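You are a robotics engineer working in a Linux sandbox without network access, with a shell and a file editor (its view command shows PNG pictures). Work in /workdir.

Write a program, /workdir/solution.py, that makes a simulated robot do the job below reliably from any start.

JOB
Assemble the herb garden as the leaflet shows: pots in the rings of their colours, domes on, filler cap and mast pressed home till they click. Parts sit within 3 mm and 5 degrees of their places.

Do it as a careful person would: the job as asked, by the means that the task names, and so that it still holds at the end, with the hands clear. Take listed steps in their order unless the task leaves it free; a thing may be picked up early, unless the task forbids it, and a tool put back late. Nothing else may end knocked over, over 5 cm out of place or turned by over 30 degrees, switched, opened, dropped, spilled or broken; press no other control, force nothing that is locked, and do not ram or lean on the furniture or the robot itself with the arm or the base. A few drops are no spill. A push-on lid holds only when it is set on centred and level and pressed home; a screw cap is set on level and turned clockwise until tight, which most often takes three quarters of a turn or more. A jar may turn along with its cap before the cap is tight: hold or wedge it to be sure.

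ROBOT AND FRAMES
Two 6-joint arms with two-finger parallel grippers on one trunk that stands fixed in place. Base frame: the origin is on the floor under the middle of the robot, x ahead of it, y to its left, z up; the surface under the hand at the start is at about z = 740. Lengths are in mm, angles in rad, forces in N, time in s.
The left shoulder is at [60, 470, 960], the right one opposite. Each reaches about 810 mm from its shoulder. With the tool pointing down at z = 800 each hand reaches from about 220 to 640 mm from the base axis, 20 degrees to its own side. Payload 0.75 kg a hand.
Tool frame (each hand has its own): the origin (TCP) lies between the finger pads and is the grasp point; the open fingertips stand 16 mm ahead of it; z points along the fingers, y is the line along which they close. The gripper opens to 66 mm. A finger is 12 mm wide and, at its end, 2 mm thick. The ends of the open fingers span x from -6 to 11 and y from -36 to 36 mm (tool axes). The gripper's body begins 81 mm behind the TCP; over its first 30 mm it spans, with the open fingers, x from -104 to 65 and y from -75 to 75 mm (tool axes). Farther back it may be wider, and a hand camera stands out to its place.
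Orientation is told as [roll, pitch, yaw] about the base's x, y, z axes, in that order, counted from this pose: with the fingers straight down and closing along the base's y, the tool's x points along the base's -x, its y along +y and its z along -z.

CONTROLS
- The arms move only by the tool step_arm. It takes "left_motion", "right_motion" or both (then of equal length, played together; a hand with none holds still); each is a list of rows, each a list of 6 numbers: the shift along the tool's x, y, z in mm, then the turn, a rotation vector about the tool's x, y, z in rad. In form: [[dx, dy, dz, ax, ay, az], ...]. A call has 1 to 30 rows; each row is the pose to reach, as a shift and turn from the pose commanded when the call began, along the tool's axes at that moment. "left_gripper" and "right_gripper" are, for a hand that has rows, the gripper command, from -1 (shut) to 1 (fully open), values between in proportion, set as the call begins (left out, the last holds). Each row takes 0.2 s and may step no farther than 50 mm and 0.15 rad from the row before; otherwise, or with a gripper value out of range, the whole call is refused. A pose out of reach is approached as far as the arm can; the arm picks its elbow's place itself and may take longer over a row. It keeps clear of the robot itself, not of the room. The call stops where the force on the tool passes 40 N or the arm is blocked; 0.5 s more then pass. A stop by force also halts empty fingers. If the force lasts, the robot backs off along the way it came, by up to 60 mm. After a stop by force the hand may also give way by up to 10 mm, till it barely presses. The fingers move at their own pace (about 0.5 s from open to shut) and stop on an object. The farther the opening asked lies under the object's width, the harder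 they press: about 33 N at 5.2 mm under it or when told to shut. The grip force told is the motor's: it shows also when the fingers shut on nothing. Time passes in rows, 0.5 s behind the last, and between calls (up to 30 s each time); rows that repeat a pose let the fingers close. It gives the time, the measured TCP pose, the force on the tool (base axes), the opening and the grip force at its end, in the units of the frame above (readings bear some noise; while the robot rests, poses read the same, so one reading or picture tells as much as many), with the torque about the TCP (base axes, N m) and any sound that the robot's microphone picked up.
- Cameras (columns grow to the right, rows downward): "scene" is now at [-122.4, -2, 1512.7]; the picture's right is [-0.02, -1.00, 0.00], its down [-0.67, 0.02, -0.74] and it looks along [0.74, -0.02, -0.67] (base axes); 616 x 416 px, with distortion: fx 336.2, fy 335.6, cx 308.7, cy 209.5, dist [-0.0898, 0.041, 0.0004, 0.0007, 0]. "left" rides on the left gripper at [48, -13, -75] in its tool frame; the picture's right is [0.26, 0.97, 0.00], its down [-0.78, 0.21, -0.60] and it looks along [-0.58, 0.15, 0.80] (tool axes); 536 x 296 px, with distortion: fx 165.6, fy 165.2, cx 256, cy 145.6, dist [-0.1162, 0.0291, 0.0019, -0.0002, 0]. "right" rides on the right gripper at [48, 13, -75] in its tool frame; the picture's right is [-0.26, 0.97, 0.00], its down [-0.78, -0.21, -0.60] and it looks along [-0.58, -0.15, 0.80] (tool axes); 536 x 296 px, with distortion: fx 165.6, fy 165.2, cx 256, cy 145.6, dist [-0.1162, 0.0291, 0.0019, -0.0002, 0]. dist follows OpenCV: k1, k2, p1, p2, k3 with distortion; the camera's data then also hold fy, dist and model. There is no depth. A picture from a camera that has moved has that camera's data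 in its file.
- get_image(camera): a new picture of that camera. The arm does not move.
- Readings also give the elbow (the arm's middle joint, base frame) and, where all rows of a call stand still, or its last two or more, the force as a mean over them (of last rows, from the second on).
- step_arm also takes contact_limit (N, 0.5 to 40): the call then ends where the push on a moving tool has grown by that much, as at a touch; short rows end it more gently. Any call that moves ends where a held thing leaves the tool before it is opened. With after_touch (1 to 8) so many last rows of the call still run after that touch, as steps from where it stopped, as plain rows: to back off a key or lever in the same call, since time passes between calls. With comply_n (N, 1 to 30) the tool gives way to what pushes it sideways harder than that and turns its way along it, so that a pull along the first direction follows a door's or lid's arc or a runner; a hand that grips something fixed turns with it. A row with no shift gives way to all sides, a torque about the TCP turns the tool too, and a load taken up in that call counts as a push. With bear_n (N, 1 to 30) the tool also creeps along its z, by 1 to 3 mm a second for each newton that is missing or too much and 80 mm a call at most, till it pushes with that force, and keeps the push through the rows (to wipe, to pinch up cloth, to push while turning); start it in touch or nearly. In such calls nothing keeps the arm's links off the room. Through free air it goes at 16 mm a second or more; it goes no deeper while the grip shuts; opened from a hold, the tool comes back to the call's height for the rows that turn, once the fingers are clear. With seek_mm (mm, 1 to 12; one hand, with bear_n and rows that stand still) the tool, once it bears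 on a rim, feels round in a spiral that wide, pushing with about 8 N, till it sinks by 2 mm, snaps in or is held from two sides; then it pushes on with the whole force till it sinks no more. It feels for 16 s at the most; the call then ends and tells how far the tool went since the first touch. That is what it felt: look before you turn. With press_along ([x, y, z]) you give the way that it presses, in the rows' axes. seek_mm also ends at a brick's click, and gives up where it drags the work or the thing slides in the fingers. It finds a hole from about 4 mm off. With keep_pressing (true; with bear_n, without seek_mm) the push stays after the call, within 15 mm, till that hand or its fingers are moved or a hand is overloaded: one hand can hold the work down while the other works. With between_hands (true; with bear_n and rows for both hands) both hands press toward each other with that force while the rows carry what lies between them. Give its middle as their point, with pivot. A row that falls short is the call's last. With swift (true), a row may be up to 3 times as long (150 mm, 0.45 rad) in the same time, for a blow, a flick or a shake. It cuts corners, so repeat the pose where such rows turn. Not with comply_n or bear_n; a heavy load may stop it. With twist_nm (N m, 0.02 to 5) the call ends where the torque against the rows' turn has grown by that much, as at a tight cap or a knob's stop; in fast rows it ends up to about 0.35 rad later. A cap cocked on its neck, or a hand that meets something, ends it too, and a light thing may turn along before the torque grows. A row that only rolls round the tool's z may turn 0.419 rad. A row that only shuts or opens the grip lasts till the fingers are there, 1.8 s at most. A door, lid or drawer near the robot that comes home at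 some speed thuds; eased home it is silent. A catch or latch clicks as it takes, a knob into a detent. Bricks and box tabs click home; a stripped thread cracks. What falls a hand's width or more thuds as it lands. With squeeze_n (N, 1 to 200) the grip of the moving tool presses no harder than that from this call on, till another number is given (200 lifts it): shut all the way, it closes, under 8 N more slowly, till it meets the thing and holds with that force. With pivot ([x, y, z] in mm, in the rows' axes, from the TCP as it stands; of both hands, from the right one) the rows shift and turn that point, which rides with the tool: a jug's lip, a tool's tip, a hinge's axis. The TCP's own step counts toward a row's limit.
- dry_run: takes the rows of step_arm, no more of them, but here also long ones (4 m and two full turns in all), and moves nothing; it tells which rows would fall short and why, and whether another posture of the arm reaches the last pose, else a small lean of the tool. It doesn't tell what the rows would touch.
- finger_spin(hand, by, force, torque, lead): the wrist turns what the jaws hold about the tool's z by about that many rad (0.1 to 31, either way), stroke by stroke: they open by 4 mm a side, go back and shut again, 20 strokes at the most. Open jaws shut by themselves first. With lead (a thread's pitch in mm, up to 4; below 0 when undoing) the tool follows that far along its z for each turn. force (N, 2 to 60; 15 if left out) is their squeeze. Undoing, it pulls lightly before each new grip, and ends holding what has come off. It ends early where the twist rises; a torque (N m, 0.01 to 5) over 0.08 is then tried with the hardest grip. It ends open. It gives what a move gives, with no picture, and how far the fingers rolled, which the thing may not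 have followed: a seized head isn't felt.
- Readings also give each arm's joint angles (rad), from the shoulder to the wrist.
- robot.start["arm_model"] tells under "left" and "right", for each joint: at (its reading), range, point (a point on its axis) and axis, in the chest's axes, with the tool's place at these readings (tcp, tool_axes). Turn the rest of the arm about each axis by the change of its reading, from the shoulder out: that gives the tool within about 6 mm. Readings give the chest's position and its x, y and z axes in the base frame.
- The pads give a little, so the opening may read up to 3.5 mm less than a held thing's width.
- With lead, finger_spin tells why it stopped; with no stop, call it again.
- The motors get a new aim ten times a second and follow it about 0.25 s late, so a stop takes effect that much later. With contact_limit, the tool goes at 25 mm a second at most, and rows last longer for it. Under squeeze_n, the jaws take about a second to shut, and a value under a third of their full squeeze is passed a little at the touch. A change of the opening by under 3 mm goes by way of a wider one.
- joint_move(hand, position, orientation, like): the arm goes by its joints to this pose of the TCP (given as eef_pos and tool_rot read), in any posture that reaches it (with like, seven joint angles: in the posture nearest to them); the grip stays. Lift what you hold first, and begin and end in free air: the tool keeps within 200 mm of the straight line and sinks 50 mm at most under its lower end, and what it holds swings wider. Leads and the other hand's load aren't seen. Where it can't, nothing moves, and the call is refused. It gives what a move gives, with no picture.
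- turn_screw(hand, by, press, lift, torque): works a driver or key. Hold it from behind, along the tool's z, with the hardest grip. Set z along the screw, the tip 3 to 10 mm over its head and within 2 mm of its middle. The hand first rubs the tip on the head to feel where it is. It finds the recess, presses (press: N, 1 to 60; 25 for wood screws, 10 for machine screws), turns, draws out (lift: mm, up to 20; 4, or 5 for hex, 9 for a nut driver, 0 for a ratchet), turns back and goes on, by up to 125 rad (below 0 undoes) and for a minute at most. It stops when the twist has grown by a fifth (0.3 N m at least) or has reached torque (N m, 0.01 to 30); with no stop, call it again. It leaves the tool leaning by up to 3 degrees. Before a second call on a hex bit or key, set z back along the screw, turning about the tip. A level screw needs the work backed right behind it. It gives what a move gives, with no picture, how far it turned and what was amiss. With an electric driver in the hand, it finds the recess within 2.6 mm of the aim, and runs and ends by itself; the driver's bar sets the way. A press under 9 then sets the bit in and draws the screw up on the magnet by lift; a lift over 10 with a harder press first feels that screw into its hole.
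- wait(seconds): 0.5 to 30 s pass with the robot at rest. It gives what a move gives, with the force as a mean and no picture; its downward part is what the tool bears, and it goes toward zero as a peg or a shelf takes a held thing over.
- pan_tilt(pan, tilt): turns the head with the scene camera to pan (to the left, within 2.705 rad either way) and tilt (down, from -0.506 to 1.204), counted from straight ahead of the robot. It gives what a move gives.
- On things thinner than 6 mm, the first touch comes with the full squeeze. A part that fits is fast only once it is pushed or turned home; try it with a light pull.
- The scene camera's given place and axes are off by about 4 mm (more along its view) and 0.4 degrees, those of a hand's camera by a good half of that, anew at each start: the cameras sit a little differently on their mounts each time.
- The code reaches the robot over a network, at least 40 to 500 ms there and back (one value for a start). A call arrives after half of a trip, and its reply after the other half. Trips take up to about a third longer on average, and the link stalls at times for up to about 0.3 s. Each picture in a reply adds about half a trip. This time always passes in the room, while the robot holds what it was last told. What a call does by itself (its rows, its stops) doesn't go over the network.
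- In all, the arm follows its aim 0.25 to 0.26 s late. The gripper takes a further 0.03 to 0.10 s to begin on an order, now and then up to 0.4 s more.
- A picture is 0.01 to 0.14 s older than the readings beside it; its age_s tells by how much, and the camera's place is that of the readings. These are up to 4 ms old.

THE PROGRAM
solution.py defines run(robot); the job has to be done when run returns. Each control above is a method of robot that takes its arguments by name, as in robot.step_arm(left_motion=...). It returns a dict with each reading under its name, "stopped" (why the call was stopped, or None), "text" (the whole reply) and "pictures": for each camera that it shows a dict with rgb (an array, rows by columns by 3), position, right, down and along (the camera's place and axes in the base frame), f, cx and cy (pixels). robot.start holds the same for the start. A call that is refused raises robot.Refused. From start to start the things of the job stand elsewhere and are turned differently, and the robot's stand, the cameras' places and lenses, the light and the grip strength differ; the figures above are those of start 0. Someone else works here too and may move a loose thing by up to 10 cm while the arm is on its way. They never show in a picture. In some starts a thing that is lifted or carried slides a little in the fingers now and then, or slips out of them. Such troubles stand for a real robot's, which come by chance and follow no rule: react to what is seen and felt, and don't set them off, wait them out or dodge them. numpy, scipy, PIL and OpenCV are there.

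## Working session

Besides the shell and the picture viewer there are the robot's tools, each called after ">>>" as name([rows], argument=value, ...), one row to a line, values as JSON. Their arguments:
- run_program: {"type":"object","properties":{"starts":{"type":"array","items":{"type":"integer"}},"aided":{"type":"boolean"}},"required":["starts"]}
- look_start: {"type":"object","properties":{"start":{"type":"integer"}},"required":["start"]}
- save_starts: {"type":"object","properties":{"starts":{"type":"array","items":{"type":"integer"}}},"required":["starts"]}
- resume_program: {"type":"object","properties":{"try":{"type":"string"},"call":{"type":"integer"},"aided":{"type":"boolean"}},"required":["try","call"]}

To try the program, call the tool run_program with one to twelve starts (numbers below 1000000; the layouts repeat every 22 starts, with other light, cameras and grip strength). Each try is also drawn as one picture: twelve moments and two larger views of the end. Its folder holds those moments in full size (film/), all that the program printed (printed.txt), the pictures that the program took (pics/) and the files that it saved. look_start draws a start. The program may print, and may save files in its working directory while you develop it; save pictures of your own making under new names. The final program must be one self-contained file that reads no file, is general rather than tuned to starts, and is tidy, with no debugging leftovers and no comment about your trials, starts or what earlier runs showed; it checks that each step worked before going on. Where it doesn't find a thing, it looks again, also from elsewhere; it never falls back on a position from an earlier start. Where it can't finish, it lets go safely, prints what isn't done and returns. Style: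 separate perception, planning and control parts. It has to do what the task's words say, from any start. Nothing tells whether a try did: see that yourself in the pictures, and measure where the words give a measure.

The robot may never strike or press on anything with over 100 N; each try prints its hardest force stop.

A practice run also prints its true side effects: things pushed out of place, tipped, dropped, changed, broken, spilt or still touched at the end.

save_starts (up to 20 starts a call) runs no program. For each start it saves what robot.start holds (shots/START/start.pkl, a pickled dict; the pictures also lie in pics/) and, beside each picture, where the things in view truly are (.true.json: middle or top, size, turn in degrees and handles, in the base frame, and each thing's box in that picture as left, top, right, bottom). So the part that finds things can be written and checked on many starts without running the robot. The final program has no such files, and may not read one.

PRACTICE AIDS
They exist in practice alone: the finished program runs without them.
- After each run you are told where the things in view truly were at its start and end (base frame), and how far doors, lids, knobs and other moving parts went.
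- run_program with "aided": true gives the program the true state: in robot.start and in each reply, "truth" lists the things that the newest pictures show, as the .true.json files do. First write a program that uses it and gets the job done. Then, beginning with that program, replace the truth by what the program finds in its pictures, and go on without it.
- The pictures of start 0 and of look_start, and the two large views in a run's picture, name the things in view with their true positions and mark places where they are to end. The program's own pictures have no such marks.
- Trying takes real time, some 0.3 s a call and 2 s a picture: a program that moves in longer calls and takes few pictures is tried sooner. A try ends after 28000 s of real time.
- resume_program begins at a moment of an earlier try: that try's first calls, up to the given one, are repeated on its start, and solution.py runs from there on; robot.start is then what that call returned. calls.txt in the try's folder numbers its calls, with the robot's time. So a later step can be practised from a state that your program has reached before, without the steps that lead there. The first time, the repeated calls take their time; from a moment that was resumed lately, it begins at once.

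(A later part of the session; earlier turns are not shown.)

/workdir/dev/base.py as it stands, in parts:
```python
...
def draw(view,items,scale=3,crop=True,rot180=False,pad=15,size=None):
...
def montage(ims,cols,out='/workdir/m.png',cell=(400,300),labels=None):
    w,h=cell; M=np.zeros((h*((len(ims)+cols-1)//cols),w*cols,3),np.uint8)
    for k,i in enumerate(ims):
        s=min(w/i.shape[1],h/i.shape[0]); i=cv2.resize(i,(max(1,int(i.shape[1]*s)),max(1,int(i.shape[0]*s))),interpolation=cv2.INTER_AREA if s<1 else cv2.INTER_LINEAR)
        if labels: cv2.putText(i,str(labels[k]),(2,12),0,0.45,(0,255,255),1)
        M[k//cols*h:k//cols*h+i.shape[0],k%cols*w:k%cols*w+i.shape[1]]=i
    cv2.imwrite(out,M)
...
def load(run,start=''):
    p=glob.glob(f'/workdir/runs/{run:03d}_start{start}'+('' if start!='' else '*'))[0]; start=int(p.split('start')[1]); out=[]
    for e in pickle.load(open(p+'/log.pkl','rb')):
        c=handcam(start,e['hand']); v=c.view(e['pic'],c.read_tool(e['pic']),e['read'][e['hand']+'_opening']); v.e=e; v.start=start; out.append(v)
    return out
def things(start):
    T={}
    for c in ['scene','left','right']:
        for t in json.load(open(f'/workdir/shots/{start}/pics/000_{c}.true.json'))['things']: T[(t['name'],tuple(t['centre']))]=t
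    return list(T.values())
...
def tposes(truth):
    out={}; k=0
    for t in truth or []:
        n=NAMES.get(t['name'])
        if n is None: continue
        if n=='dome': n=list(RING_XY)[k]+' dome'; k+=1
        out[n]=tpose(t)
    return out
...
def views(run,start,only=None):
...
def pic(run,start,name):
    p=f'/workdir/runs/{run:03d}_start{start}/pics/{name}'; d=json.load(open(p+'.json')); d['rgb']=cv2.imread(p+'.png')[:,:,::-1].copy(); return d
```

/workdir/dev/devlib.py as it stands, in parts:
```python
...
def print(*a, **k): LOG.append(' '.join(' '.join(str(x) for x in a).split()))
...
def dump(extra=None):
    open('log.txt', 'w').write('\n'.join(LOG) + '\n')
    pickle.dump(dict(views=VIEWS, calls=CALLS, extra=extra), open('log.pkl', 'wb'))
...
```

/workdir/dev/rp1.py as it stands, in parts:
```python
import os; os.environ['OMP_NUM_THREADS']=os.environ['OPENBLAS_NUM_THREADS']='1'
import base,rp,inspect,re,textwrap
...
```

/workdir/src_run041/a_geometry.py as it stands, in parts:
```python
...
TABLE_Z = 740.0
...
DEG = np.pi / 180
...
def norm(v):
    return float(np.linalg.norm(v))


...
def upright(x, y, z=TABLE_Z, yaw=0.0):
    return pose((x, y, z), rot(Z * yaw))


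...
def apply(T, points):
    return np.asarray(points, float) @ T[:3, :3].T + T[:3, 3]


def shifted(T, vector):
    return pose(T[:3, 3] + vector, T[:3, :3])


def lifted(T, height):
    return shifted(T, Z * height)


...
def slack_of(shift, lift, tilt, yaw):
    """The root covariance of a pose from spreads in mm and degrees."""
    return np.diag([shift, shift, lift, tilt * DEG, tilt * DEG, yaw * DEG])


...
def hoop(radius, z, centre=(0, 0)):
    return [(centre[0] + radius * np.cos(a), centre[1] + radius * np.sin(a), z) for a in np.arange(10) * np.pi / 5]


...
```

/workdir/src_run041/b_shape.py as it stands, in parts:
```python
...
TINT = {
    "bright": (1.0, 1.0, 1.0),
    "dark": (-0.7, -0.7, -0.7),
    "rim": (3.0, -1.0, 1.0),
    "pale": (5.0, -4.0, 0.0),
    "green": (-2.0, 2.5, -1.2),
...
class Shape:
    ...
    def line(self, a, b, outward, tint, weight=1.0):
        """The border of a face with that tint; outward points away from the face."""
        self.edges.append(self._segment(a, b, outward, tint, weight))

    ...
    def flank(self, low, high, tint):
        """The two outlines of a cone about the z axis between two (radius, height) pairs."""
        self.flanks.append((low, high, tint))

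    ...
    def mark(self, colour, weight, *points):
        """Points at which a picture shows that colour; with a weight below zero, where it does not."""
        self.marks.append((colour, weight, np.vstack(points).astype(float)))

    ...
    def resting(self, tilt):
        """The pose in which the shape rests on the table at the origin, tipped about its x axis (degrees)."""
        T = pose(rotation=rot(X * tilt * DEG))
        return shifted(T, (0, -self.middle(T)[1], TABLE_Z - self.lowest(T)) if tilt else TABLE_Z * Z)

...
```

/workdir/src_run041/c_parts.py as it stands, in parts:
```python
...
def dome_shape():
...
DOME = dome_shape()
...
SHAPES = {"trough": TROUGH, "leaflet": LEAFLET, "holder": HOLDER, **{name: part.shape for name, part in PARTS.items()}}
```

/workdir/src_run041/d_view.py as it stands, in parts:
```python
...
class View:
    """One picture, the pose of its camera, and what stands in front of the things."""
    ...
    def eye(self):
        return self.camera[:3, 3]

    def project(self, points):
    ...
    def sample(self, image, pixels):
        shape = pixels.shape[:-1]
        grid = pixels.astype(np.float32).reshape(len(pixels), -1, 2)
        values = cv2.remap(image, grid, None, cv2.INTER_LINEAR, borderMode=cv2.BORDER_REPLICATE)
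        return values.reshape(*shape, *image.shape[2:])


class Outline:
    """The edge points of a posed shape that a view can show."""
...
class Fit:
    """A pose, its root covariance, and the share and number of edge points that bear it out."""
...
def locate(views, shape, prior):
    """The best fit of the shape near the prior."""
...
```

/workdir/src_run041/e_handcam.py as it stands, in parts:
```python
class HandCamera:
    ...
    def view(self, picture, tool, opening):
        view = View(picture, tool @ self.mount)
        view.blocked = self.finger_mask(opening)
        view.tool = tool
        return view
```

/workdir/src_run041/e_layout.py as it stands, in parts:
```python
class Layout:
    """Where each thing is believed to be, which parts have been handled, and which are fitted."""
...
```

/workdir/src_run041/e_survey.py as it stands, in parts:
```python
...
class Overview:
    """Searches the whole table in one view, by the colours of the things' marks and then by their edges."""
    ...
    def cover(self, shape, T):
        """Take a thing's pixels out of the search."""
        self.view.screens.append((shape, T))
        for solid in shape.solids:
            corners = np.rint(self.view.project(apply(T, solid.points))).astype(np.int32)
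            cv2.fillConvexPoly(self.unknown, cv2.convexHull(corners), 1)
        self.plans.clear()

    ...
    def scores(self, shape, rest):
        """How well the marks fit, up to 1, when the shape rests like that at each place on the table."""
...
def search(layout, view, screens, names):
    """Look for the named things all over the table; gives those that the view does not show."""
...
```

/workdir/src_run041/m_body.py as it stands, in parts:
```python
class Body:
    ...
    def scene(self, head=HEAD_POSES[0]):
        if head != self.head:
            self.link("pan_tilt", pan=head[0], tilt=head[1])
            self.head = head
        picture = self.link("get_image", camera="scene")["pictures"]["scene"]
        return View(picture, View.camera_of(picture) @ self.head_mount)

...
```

View /workdir/m.png

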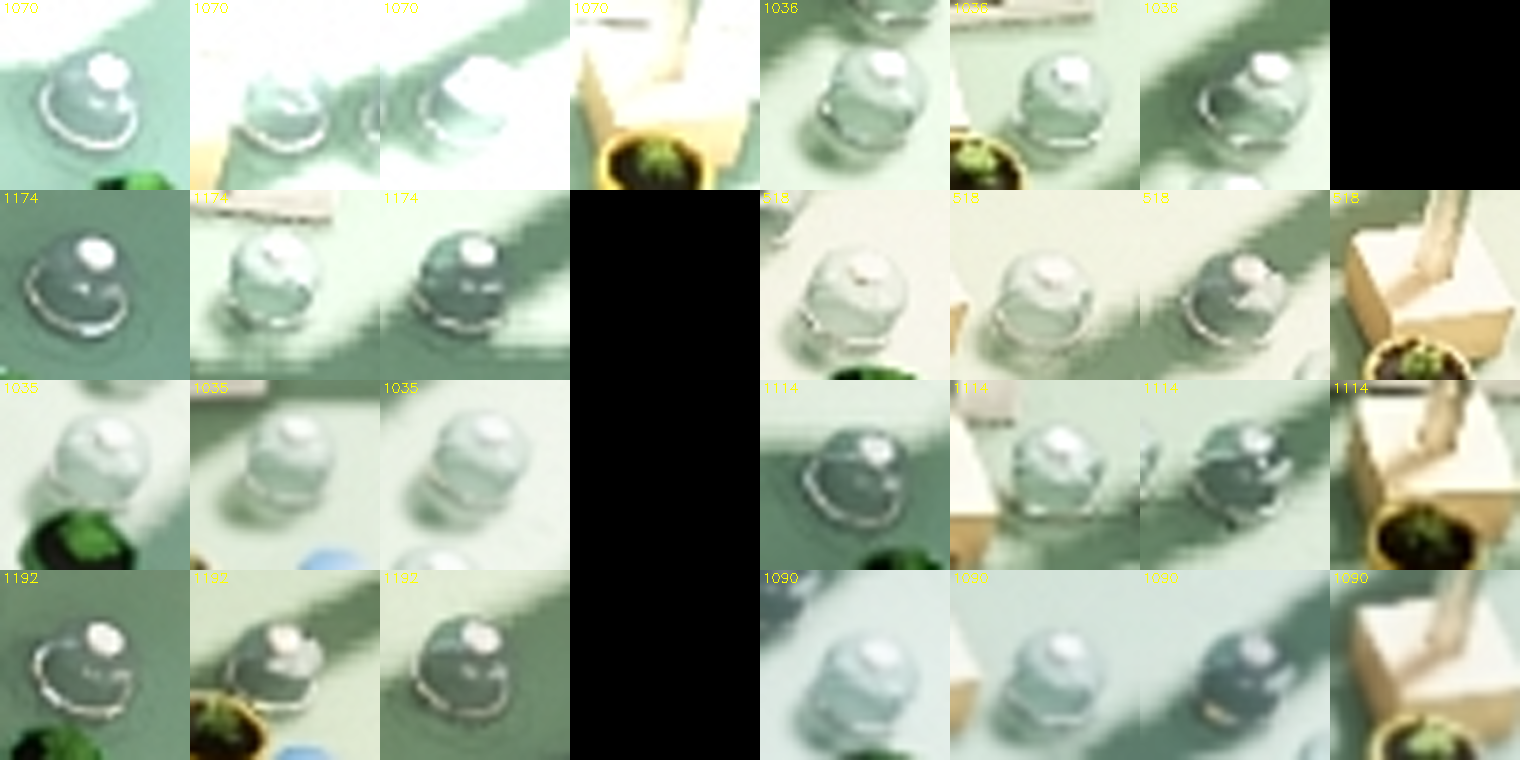

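```bash
cd /workdir/dev; cat > sv_extract.py <<'E'
# survey test set: first scene views (and lookouts of run 052) with truth -> sv/*.pkl
from base import *
import os,re
os.makedirs('sv',exist_ok=True)
for d in sorted(glob.glob('/workdir/runs/0[3-9]*_start*')):
    run,s=int(d.split('/')[-1][:3]),int(d.split('start')[-1])
    if os.path.exists(f'sv/{s}.pkl') and run<52: continue
    out=[]
    if run>=52 and os.path.exists(d+'/log.txt'):
        txt=open(d+'/log.txt').read()
        idx=[int(m) for m in re.findall(r'v(\d+) search',txt.split('close_in float')[0])]
        if '== green dome' in txt: idx+=[int(m) for m in re.findall(r'v(\d+) search',txt.split('close_in purple pot')[1].split('close_in green dome')[0])]
        V=views(run,s,only=idx); W=None
        for i in idx:
            v=V[i]
            if v.hand=='scene': W=v.W
            out.append(dict(pic=v.e['pic'],cam=v.camera,blocked=np.packbits(v.blocked),W=W,hand=v.hand,i=i))
    else:
        n=sorted(glob.glob(d+'/pics/*scene.png'))
        if len(n)<2: continue
        p=pic(run,s,n[1].split('/')[-1][:-4]); v=View(p)
        out.append(dict(pic=p,cam=v.camera,blocked=np.packbits(v.blocked),W=tposes(things(s%22)),hand='scene',i=0))
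    pickle.dump(out,open(f'sv/{s}.pkl','wb'))
E
python sv_extract.py; ls sv | wc -l; cat >> base.py <<'E'
def sv(s):
    out=[]
    for e in pickle.load(open(f'/workdir/dev/sv/{s}.pkl','rb')):
        v=View(e['pic'],e['cam']); v.blocked=np.unpackbits(e['blocked'])[:v.blocked.size].reshape(v.blocked.shape).astype(bool); v.W=dict(e['W']); v.hand=e['hand']; v.i=e['i']
        if 'holder' not in v.W and 'mast' in v.W: v.W['holder']=lifted(v.W['mast'],-8)
        out.append(v)
    return out
SV=sorted(int(f.split('/')[-1][:-4]) for f in glob.glob('/workdir/dev/sv/*.pkl'))
SUN=[1070,1036,1174,518,1035,1114,1192,1123,1090,377,374]
E
cat > t1.py <<'E'
from base import *
for s in SUN:
    v=sv(s)[0]; o=Overview(v); line=[]
    for n,T in v.W.items():
        if n=='mast': continue
        sh=SHAPES[n]; v.screens=[(SHAPES[m],U) for m,U in v.W.items() if m!=n]
        f=locate([v],sh,Fit(T,slack_of(6,.1,.1,1)))
        rest=f.T.copy(); rest[:2,3]=0; sc=o.scores(sh,rest); i,j=np.abs(o.XS-f.T[0,3]).argmin(),np.abs(o.YS-f.T[1,3]).argmin()
        line.append('%s %.2f/%.2f'%(''.join(w[0] for w in n.split()) if ' ' in n else n[:4],sc[i-1:i+2,j-1:j+2].max(),f.support))
    print(s,' '.join(line))
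E
python t1.py; sed -n 60,122p ../src/c_parts.py; sed -n 172,200p ../src/c_parts.py
```

```text
86
1070 trou 0.79/0.54 floa 0.60/0.97 deck 0.66/0.64 gp 0.89/0.77 gd 0.71/0.86 yp 0.80/0.75 yd 0.29/0.64 pp 0.74/0.70 pd 0.41/0.63 lamp 0.66/0.90 cap 0.94/0.97 hold 0.27/0.54
1036 trou 0.79/0.81 floa 0.78/0.87 deck 0.78/0.84 gp 0.83/0.71 gd 0.44/0.61 yp 0.76/0.76 yd 0.37/0.76 pp 0.75/0.85 pd 0.60/0.69 lamp 0.65/0.91 cap 0.47/0.94 hold 0.37/0.94
1174 trou 0.81/0.81 floa 0.80/0.78 deck 0.96/0.94 gp 0.90/0.75 gd 0.77/0.87 yp 0.79/0.79 yd 0.42/0.43 pp 0.81/0.78 pd 0.55/0.74 lamp 0.56/0.91 cap 0.95/0.93 hold 0.44/0.96
518 trou 0.83/0.79 floa 0.65/0.93 deck 0.88/0.91 gp 0.83/0.86 gd 0.21/0.67 yp 0.75/0.81 yd 0.30/0.68 pp 0.73/0.72 pd 0.60/0.80 lamp 0.51/0.69 cap 0.96/0.95 hold 0.44/0.86
1035 trou 0.79/0.75 floa 0.67/0.83 deck 0.87/0.84 gp 0.90/0.72 gd 0.21/0.48 yp 0.68/0.76 yd 0.46/0.55 pp 0.65/0.82 pd 0.13/0.41 lamp 0.77/0.75 cap 0.46/0.85 hold 0.52/0.92
1114 trou 0.80/0.79 floa 0.77/0.88 deck 0.77/0.91 gp 0.89/0.87 gd 0.68/0.78 yp 0.79/0.81 yd 0.37/0.65 pp 0.79/0.81 pd 0.51/0.58 lamp 0.49/0.77 cap 0.95/0.97 hold 0.39/0.82
1192 trou 0.74/0.71 floa 0.73/0.80 deck 0.94/0.92 gp 0.88/0.74 gd 0.76/0.89 yp 0.78/0.72 yd 0.58/0.69 pp 0.79/0.81 pd 0.65/0.78 lamp 0.75/0.75 cap 0.53/0.83 hold 0.45/0.94
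1123 trou 0.92/0.56 floa 0.63/0.99 deck 0.95/0.91 gp 0.88/0.66 gd 0.74/0.87 yp 0.80/0.73 yd 0.73/0.81 pp 0.82/0.77 pd 0.77/0.92 lamp 0.94/0.98 cap 0.94/1.00 hold 0.38/0.87
1090 trou 0.79/0.66 floa 0.72/0.89 deck 0.92/0.85 gp 0.83/0.88 gd 0.18/0.56 yp 0.65/0.75 yd 0.29/0.58 pp 0.82/0.77 pd 0.49/0.71 lamp 0.60/0.69 cap 0.91/0.97 hold 0.54/0.78
377 trou 0.90/0.78 floa 0.73/0.94 deck 0.95/0.95 gp 0.89/0.64 gd 0.70/0.84 yp 0.78/0.73 yd 0.23/0.66 pp 0.78/0.82 pd 0.36/0.67 lamp 0.76/0.69 cap 0.88/0.93 hold 0.50/1.00
374 trou 0.91/0.73 floa 0.76/0.96 deck 0.94/0.89 gp 0.91/0.81 gd 0.72/0.75 yp 0.75/0.84 yd 0.57/0.73 pp 0.77/0.84 pd 0.57/0.67 lamp 0.91/0.89 cap 0.94/0.98 hold 0.59/0.86

def deck_shape():
    shape = Shape(4.0)
    shape.block((-132.3, 132.3), (-62.1, 62.1), (0.7, DECK_TOP), "pale")
    for colour, centre in RING_XY.items():
        shape.circle(32, DECK_TOP + 0.3, colour, centre=centre)
        shape.circle(24.9, DECK_TOP + 0.3, colour, side=-1, centre=centre, weight=0.5)
    shape.circle(6.9, DECK_TOP, "bright", side=-1, centre=GAUGE_XY, weight=2)
    shape.circle(9, 18, "bright", side=-1, centre=NECK_XY, weight=2)
    shape.circle(12.9, DECK_TOP, "dark", centre=NECK_XY)
    x, y = HANDLE_XY
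    shape.solids += [box((x - 30, x + 30), (y - 6, y + 6), (DECK_TOP, 30)),
                     lathe([(12.6, DECK_TOP), (12.6, 15), (11, 18)], NECK_XY)]
    along = np.linspace(-122, 122, 7)
    shape.mark("pale", 2, lattice(along, (-54, -30, 55), (DECK_TOP,)), lattice((84, 122), (0, 30), (DECK_TOP,)))
    shape.mark("table", 1, lattice(along, (-76, 76), (0,)), lattice((-146, 146), (-45, 0, 45), (0,)))
    shape.mark("pale", -1, *(hoop(14, DECK_TOP, centre) for centre in RING_XY.values()))
    return shape


def pot_shape(colour):
    shape = Shape(2.5)
    shape.circle(27.5, 57.5, "any")
    shape.circle(24.5, 58, "dark")
    shape.circle(27.5, 46, "any", weight=0.5)
    shape.circle(19.2, 0, colour)
    shape.flank((27.5, 46), (27.5, 57.5), colour)
    shape.flank((19.2, 0), (23.1, 46), colour)
    shape.solids += [lathe([(27.5, 46), (27.5, 58)]), lathe([(19.2, 0), (23.1, 46)]),
                     lathe([(8, 58), (15, 63), (15, 70), (8, 75)])]
    shape.mark(colour, 2, hoop(12, 4))
    shape.mark(colour, 1, hoop(25, 50))
    shape.mark(colour, -2, hoop(62, 30))
    return shape


def cap_shape():
    shape = Shape(2.0)
    shape.circle(18, 0, "blue")
    shape.circle(14.2, 0, "dark", weight=2)
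    shape.circle(17.5, 17, "any")
    shape.flank((18, 0), (18, 16), "blue")
    shape.solids += [lathe([(18, 0), (18, 16), (17.5, 17)])]
    shape.mark("blue", 1, hoop(12, 4), hoop(12, 14))
    shape.mark("blue", -1, hoop(36, 9))
    return shape


def float_shape():
    shape = Shape(2.0)
    shape.circle(15, 0, "orange")
    shape.circle(15, 18, "any")
    shape.flank((15, 0), (15, 18), "orange")
    shape.flank((5, 18), (5, 66), "any")
    shape.flank((5, 66), (5, 78), "orange")
    shape.solids += [lathe([(15, 0), (15, 18)]), lathe([(5, 0), (5, 82)])]
    shape.mark("orange", 2, hoop(9, 5))
    shape.mark("pale", 1, lattice((0,), (0,), (36, 44, 52)))
    shape.mark("orange", 1, (0, 0, 74))
    shape.mark("orange", -2, hoop(34, 9))
    return shape



def lamp_shape():
    """The lamp's origin lies at the mouth of the hole in its collar."""
    shape = Shape(3.0)
    shape.block((-110.5, 110.5), (-94.7, -54.2), (0, 16.2), "dark", rounding=4.7)
    shape.block((-16, 16), (-16, 16), (0, 30), "dark", weight=2)
    shape.block((-11.8, 11.8), (-58.5, -13.5), (0, 18), "dark", rounding=1)
    shape.rectangle((-6.8, 6.8), (-6.8, 6.8), 30, "dark", weight=2)
    shape.circle(5.8, 16.6, "bright", centre=(87, -74.5))
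    shape.rectangle((-101, 101), (-87, -62), -0.3, "bright")
    along = np.linspace(-102, 102, 8)
    shape.mark("black", 2, lattice(along, (-86, -64), (10,)))
    shape.mark("black", 1, lattice((-7, 7), (-34, -9, 9), (16,)))
    shape.mark("black", -2, lattice(along, (-115,), (8,)), lattice((-90, -50, 50, 90), (-24, 11), (8,)),
               lattice((-128, 128), (-74,), (8,)))
    return shape


def block_shape(*solids):
    shape = Shape(1.0)
    shape.solids += solids
    return shape


def hand_shape(opening):
    fingers = [Solid((piece.points + Y * opening / 2) * (1, side, 1)) for piece in FINGER for side in (1, -1)]
    return block_shape(box((-40, 40), (-75, 75), (-111, -81)), box((-104, 65), (-35, 35), (-220, -81)), *fingers)
```

```bash
cd /workdir/dev; cat > t1.py <<'E'
from base import *
def dome2(tint,r=22.6,prof=None,w0=0.3):
    sh=dome_shape()
    ts=np.array([0,20,40,60])*DEG; P=[(r,11)]+[(r*np.cos(t),24+16*np.sin(t)) for t in ts]
    for a,b in zip(P,P[1:]): sh.flank(a,b,tint)
    return sh
TINT['glass']=(0,-2,0)
TINT['glass2']=(1,-4,0.5)
models={'now':DOME,'dark':dome2('dark'),'any':dome2('any'),'glass':dome2('glass'),'glass2':dome2('glass2'),'g23.5':dome2('glass2',23.5)}
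R={}
for s in SUN+SV[::6]+[1128,1010]:
    for v in sv(s):
        for n,T in v.W.items():
            if 'dome' not in n or T[2,3]>745: continue
            v.screens=[(SHAPES[m],U) for m,U in v.W.items() if m!=n]
            if len(Outline(v,DOME,T))<80: continue
            px=v.project(apply(T,hoop(40,0))); sunny=np.median(v.sample(v.rgb,px[None])[0][:,1])>205
            R.setdefault((v.hand=='scene',sunny),[]).append([locate([v],m,Fit(T,slack_of(6 if v.hand=='scene' else 4,.1,.1,1))).support for m in models.values()])
print(list(models))
for k,a in R.items(): print('scene,sunny',k,len(a)); print(np.percentile(a,[0,10,50],axis=0))
E
time python t1.py
```

```text
['now', 'dark', 'any', 'glass', 'glass2', 'g23.5']
scene,sunny (True, np.True_) 76
[[0.24 0.25 0.27 0.26 0.27 0.29]
 [0.44 0.41 0.45 0.43 0.43 0.5 ]
 [0.63 0.6  0.62 0.6  0.61 0.64]]
scene,sunny (True, np.False_) 83
[[0.58 0.56 0.58 0.56 0.56 0.61]
 [0.69 0.66 0.67 0.67 0.66 0.69]
 [0.81 0.77 0.8  0.77 0.78 0.75]]
scene,sunny (False, np.True_) 20
[[0.4  0.38 0.4  0.38 0.37 0.44]
 [0.41 0.49 0.5  0.49 0.49 0.56]
 [0.65 0.6  0.61 0.61 0.6  0.63]]
scene,sunny (False, np.False_) 5
[[0.68 0.64 0.65 0.64 0.64 0.61]
 [0.68 0.64 0.65 0.64 0.64 0.61]
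 [0.68 0.64 0.65 0.64 0.64 0.62]]
real	0m53.447s
user	1m44.861s
sys	0m0.140s
```

```bash
cd /workdir/dev; cat > t2.py <<'E'
exec(open('t1.py').read().split('R={}')[0])
ims=[];lab=[]
m=models['g23.5']
for s in [518,1035,1090,1036,1174]:
    k=0
    for v in sv(s)[1:8]:
        for n,T in v.W.items():
            if 'dome' not in n or T[2,3]>745: continue
            v.screens=[(SHAPES[m],U) for m,U in v.W.items() if m!=n]
            if len(Outline(v,DOME,T))<60 or (v.hand=='scene' and k>1) or k>=6: continue
            f=locate([v],m,Fit(T,slack_of(6 if v.hand=='scene' else 4,.1,.1,1))); k+=1
            ims.append(draw(v,[(m,f.T)],scale=8,pad=4)); lab.append('%d %s %.2f'%(s,v.hand,f.support))
montage(ims,7,cell=(228,228),labels=lab)
E
python t2.py
```

```text
(no output)
```

View /workdir/m.png

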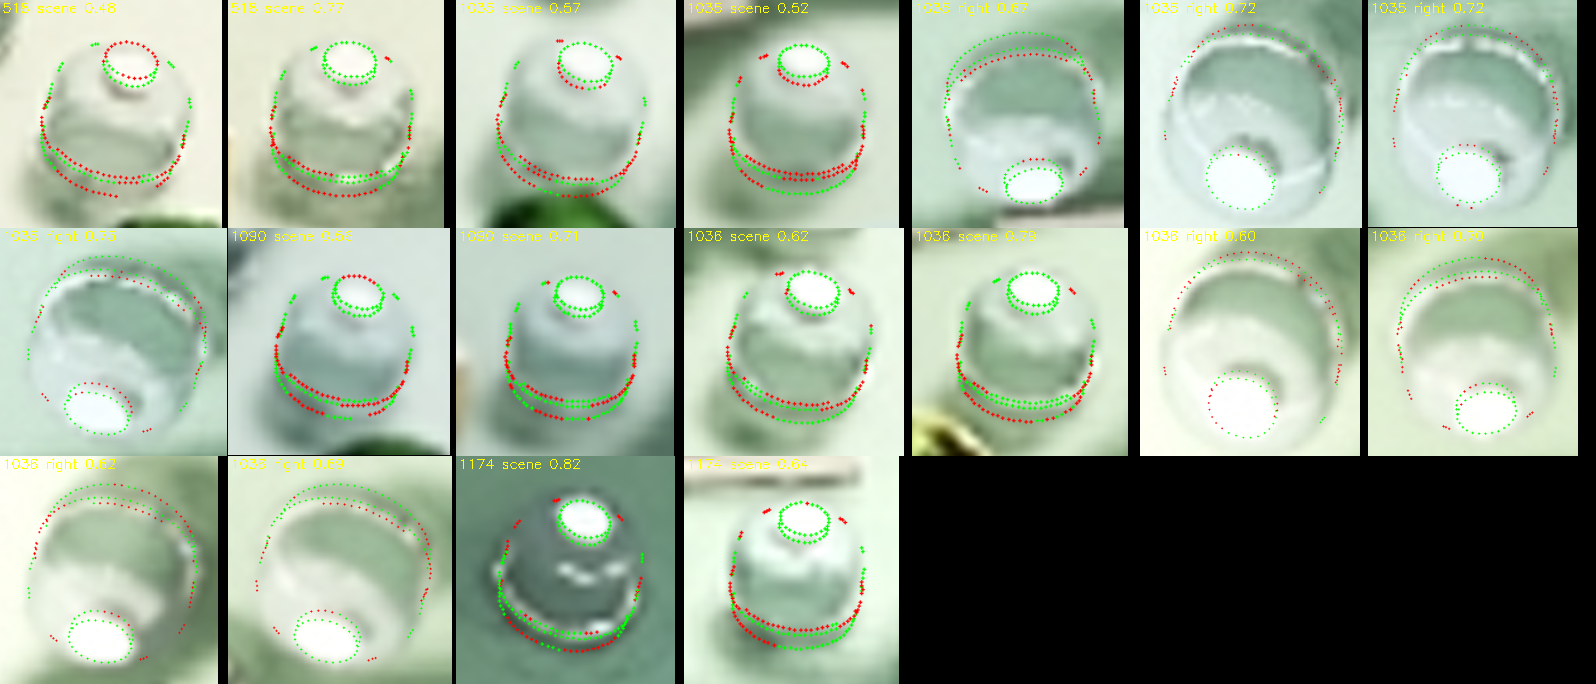

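```bash
cd /workdir/dev; cat > sv_lay.py <<'E'
from base import *
out={}
for s in SV:
    v=sv(s)[0]; L=Layout(); search(L,v,[],[n for n in SHAPES if 'dome' not in n]); out[s]=L.where
    bad=[n for n in v.W if 'dome' not in n and (n not in L.where or norm((L.where[n]-v.W[n])[:2,3])>22)]
    if bad or 'leaflet' not in L.where: print(s,bad,'leaflet' in L.where)
pickle.dump(out,open('sv_lay.pkl','wb'))
E
time python sv_lay.py
cat > t3.py <<'E'
from base import *
LAY=pickle.load(open('sv_lay.pkl','rb'))
def spot(view,mm=30,scale=0.2,ch=0):
    b=(np.log(view.rgb+12)+0.6*view.light**6)[...,ch].astype(np.float32)
    w=int(mm*view.focal[0]/(1.4*(view.eye[2]-TABLE_Z)))|1; d=int(w*0.71)|1
    lines=[np.ones((1,w)),np.ones((w,1)),np.eye(d),np.eye(d)[::-1]]
    return (np.min([cv2.morphologyEx(b,cv2.MORPH_TOPHAT,k.astype(np.uint8)) for k in lines],0)/scale).clip(0,1),(cv2.morphologyEx(b,cv2.MORPH_TOPHAT,np.ones((w,w)))/0.3).clip(0,1)
if __name__=='__main__':
    ims=[]
    for s,k in ((518,0),(1090,0),(1070,0),(1090,3),(1035,0),(1035,5)):
        v=sv(s)[k]; a,b=spot(v); im=np.hstack([v.rgb[...,::-1].astype(np.uint8),(np.dstack([b*.6,a,a])*255).astype(np.uint8)]); ims.append(im[90:290] if v.hand=='scene' else im[:200])
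    montage(ims,1,cell=(1232,200))
E
python t3.py
```

```text
370 ['mast', 'holder'] True
381 ['deck', 'lamp'] True
384 ['cap'] True
506 ['holder'] True
507 ['mast', 'holder'] True
1070 ['mast', 'holder'] True
1114 ['lamp'] True
1123 ['mast', 'holder'] True
real	2m39.500s
user	5m0.866s
sys	0m1.273s
Traceback (most recent call last):
  File "/workdir/dev/t3.py", line 11, in <module>
    v=sv(s)[k]; a,b=spot(v); im=np.hstack([v.rgb[...,::-1].astype(np.uint8),(np.dstack([b*.6,a,a])*255).astype(np.uint8)]); ims.append(im[90:290] if v.hand=='scene' else im[:200])
      ~~~~~^^^
IndexError: list index out of range
```

View /workdir/m.png

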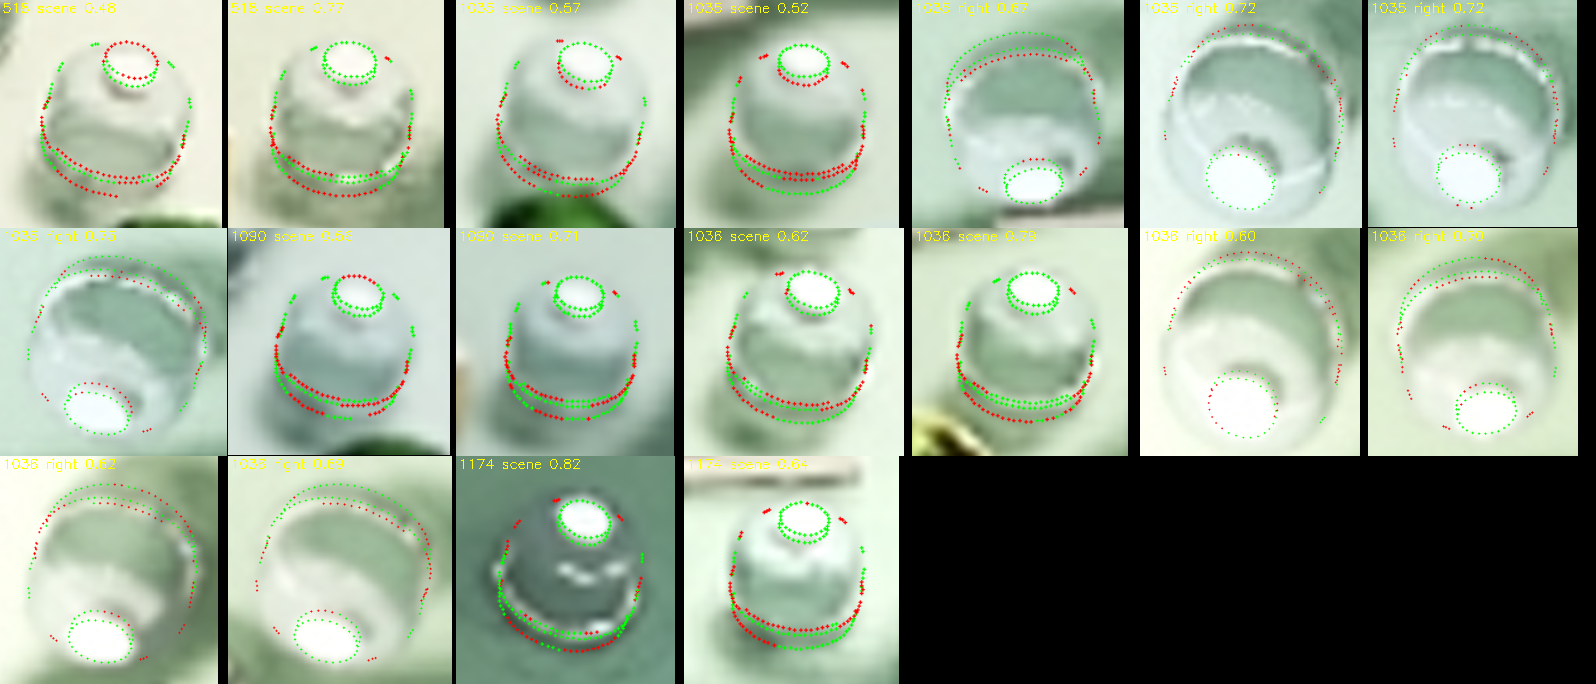

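```bash
cd /workdir/dev; python - <<'E'
from base import *
for s in SUN: print(s,[v.hand[0] for v in sv(s)])
E
sed -i 's/((518,0),(1090,0),(1070,0),(1090,3),(1035,0),(1035,5))/((518,0),(1090,0),(1070,0),(1035,0),(381,0),(1035,5))/' t3.py; python t3.py
```

```text
1070 ['s', 's', 's']
1036 ['s', 's', 's', 's', 's', 'r', 'r', 'r', 'r', 'l', 'l', 'l', 'l']
1174 ['s', 's', 's']
518 ['s', 's', 's']
1035 ['s', 's', 's', 's', 's', 'r', 'r', 'r']
1114 ['s', 's', 's']
1192 ['s']
1123 ['s', 's']
1090 ['s', 's', 's']
377 ['s']
374 ['s']
```

View /workdir/m.png

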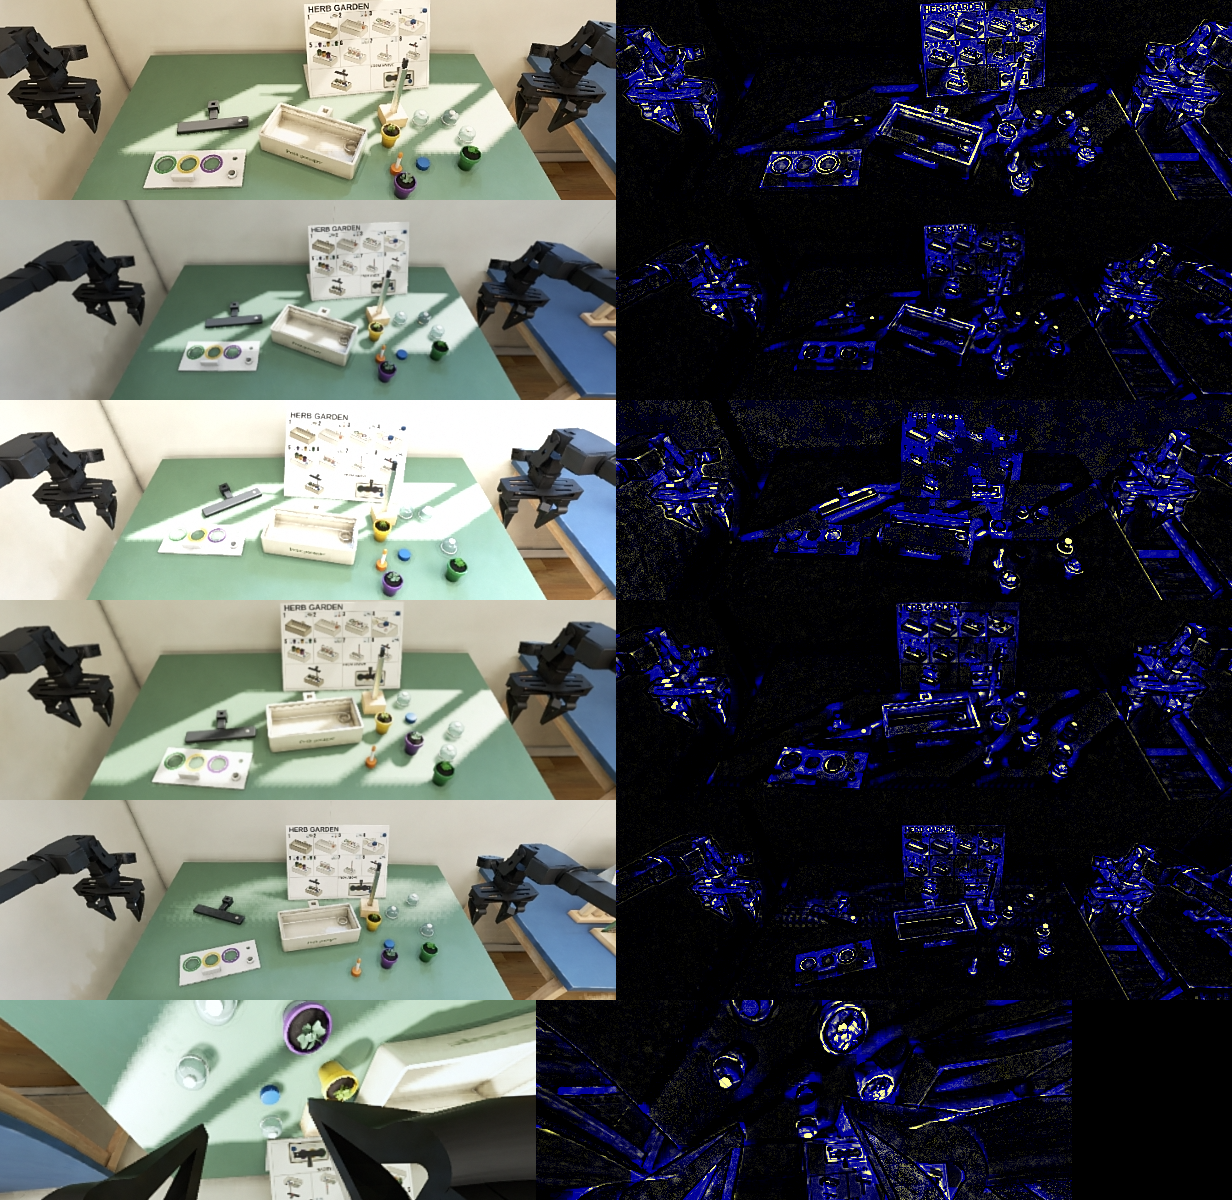

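```bash
cd /workdir/dev; cat > t4.py <<'E'
import os; os.environ['OMP_NUM_THREADS']='1'; os.environ['OPENBLAS_NUM_THREADS']='1'
from t3 import *
def cands(o,shape,yaws=(0,),n=10):
    rests=[upright(0,0,0,y*DEG)@shape.resting(0) for y in yaws]; sc=np.array([o.scores(shape,r) for r in rests]); out=[]
    for _ in range(n):
        k,i,j=np.unravel_index(sc.argmax(),sc.shape); g=shifted(rests[k],(o.XS[i],o.YS[j],0)); f=locate([o.view],shape,Fit(g,slack_of(6,.1,.1,5)))
        out.append((sc[k,i,j],f.support,f.count,f.T)); sc[np.abs(np.subtract(yaws,yaws[k]))<13,max(i-4,0):i+5,max(j-4,0):j+5]=-1
    return out
if __name__=='__main__':
  D=dome_shape(); D.marks=[]
  D.mark('spot',1,hoop(3,42)); D.mark('glint',1,hoop(23,9)); D.mark('glint',-1,hoop(31,9)); D.mark('table',.5,hoop(46,20))
  for s in SUN+[1128,1010,381,516,364]:
    for v in sv(s)[:2]+[v for v in sv(s) if v.hand=='right']:
        o=Overview(v); o.maps['spot'],o.maps['glint']=spot(v)
        for n,T in (LAY[s] if v.i<3 else {**v.W,'leaflet':LAY[s]['leaflet']}).items():
            if 'dome' not in n: o.cover(SHAPES[n],T)
        C=cands(o,D); tr=[T for n,T in v.W.items() if 'dome' in n]
        T_=[max([c for c in C if norm((c[3]-T)[:2,3])<25],key=lambda c:c[0]+c[1],default=(0,0,0,T)) for T in tr]
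        F=sorted([c for c in C if min(norm((c[3]-T)[:2,3]) for T in tr)>45 and c[2]>15],key=lambda c:-c[0]-c[1])[:2]
        print(s,v.hand[0],'T',' '.join('%.2f/%.2f'%c[:2]+('@%d'%norm(c[3][:3,3]-v.eye) if v.hand!='scene' else '') for c in T_),' F',' '.join('%.2f/%.2f/%d(%d,%d)'%(*c[:3],*c[3][:2,3]) for c in F))
E
time python t4.py
```

```text
1070 s T 0.75/0.87 0.00/0.00 0.00/0.00  F 0.44/0.55/48(666,317) 0.41/0.52/46(735,213)
1070 s T 0.74/0.89 0.00/0.00 0.00/0.00  F 0.42/0.52/47(660,326) 0.40/0.52/48(711,248)
1036 s T 0.44/0.65 0.48/0.76 0.59/0.72  F 0.45/0.58/51(641,282) 0.51/0.47/41(619,312)
1036 s T 0.46/0.70 0.47/0.79 0.57/0.88  F 0.51/0.52/56(399,-221) 0.44/0.49/50(639,280)
1036 r T 0.30/0.32@302 0.68/0.74@347 0.70/0.67@349  F 0.37/0.19/16(595,-377) 0.26/0.15/17(673,-454)
1036 r T 0.64/0.71@357 0.00/0.00@452 0.70/0.68@419  F 0.34/0.41/29(399,-265) 0.31/0.22/18(486,-436)
1036 r T 0.00/0.00@395 0.00/0.00@407 0.00/0.00@462  F 0.33/0.64/27(570,-297) 0.32/0.28/19(649,235)
1036 r T 0.53/0.57@446 0.51/0.54@521 0.64/0.64@519  F 0.48/0.37/46(608,286) 0.47/0.38/35(389,-249)
1174 s T 0.80/0.87 0.46/0.71 0.53/0.73  F 0.47/0.50/35(591,-167) 0.37/0.41/46(602,-314)
1174 s T 0.76/0.90 0.48/0.67 0.44/0.66  F 0.51/0.60/53(594,-168) 0.41/0.27/28(596,-388)
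518 s T 0.41/0.68 0.55/0.66 0.56/0.73  F 0.38/0.49/37(577,368) 0.33/0.47/21(600,327)
518 s T 0.44/0.49 0.55/0.73 0.51/0.79  F 0.38/0.53/47(574,373) 0.38/0.35/42(569,-320)
1035 s T 0.48/0.57 0.50/0.71 0.37/0.60  F 0.39/0.48/47(555,157) 0.25/0.38/38(587,-324)
1035 s T 0.42/0.59 0.48/0.67 0.36/0.63  F 0.32/0.43/40(554,153) 0.29/0.34/45(742,78)
1035 r T 0.00/0.00@266 0.61/0.68@391 0.66/0.75@307  F 0.30/0.22/21(579,-333) 0.27/0.13/16(683,-489)
1035 r T 0.72/0.80@312 0.35/0.39@482 0.63/0.74@366  F 0.38/0.28/21(411,-426) 0.33/0.27/18(477,-256)
1035 r T 0.00/0.00@347 0.53/0.75@437 0.00/0.00@413  F 0.33/0.33/32(635,-304) 0.25/0.26/29(353,134)
1114 s T 0.66/0.79 0.49/0.71 0.46/0.70  F 0.48/0.35/44(733,191) 0.39/0.41/61(707,272)
1114 s T 0.57/0.84 0.53/0.71 0.52/0.61  F 0.32/0.52/59(569,-291) 0.46/0.31/38(733,183)
1192 s T 0.79/0.87 0.63/0.74 0.66/0.81  F 0.51/0.61/42(662,236) 0.40/0.67/97(739,-168)
1123 s T 0.73/0.90 0.77/0.81 0.80/0.94  F 0.31/0.49/60(723,-250) 0.48/0.30/40(498,-438)
1123 s T 0.77/0.90 0.73/0.75 0.78/0.85  F 0.40/0.40/18(412,-379) 0.42/0.36/32(636,-312)
1090 s T 0.37/0.68 0.46/0.69 0.39/0.57  F 0.39/0.35/44(563,-417) 0.27/0.46/62(566,266)
1090 s T 0.39/0.60 0.48/0.62 0.48/0.60  F 0.29/0.31/33(563,-336) 0.28/0.28/38(563,272)
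377 s T 0.71/0.83 0.46/0.63 0.55/0.65  F 0.42/0.25/25(418,-433) 0.28/0.37/43(593,-425)
374 s T 0.73/0.82 0.63/0.74 0.55/0.77  F 0.47/0.42/50(598,-324) 0.43/0.28/30(263,598)
1128 s T 0.75/0.81 0.67/0.82 0.73/0.75  F 0.42/0.34/33(460,-425) 0.34/0.36/35(566,-311)
1010 s T 0.78/0.81 0.78/0.81 0.74/0.81  F 0.43/0.28/32(574,-342) 0.46/0.24/25(620,-422)
381 s T 0.71/0.86 0.71/0.75 0.57/0.69  F 0.43/0.41/46(592,-321) 0.40/0.33/28(508,-420)
516 s T 0.65/0.79 0.57/0.86 0.59/0.78  F 0.46/0.40/53(665,-359) 0.38/0.46/46(551,435)
364 s T 0.75/0.88 0.71/0.93 0.74/0.93  F 0.37/0.43/35(496,-437) 0.40/0.28/29(559,-413)
real	0m19.690s
user	0m18.822s
sys	0m0.321s
```

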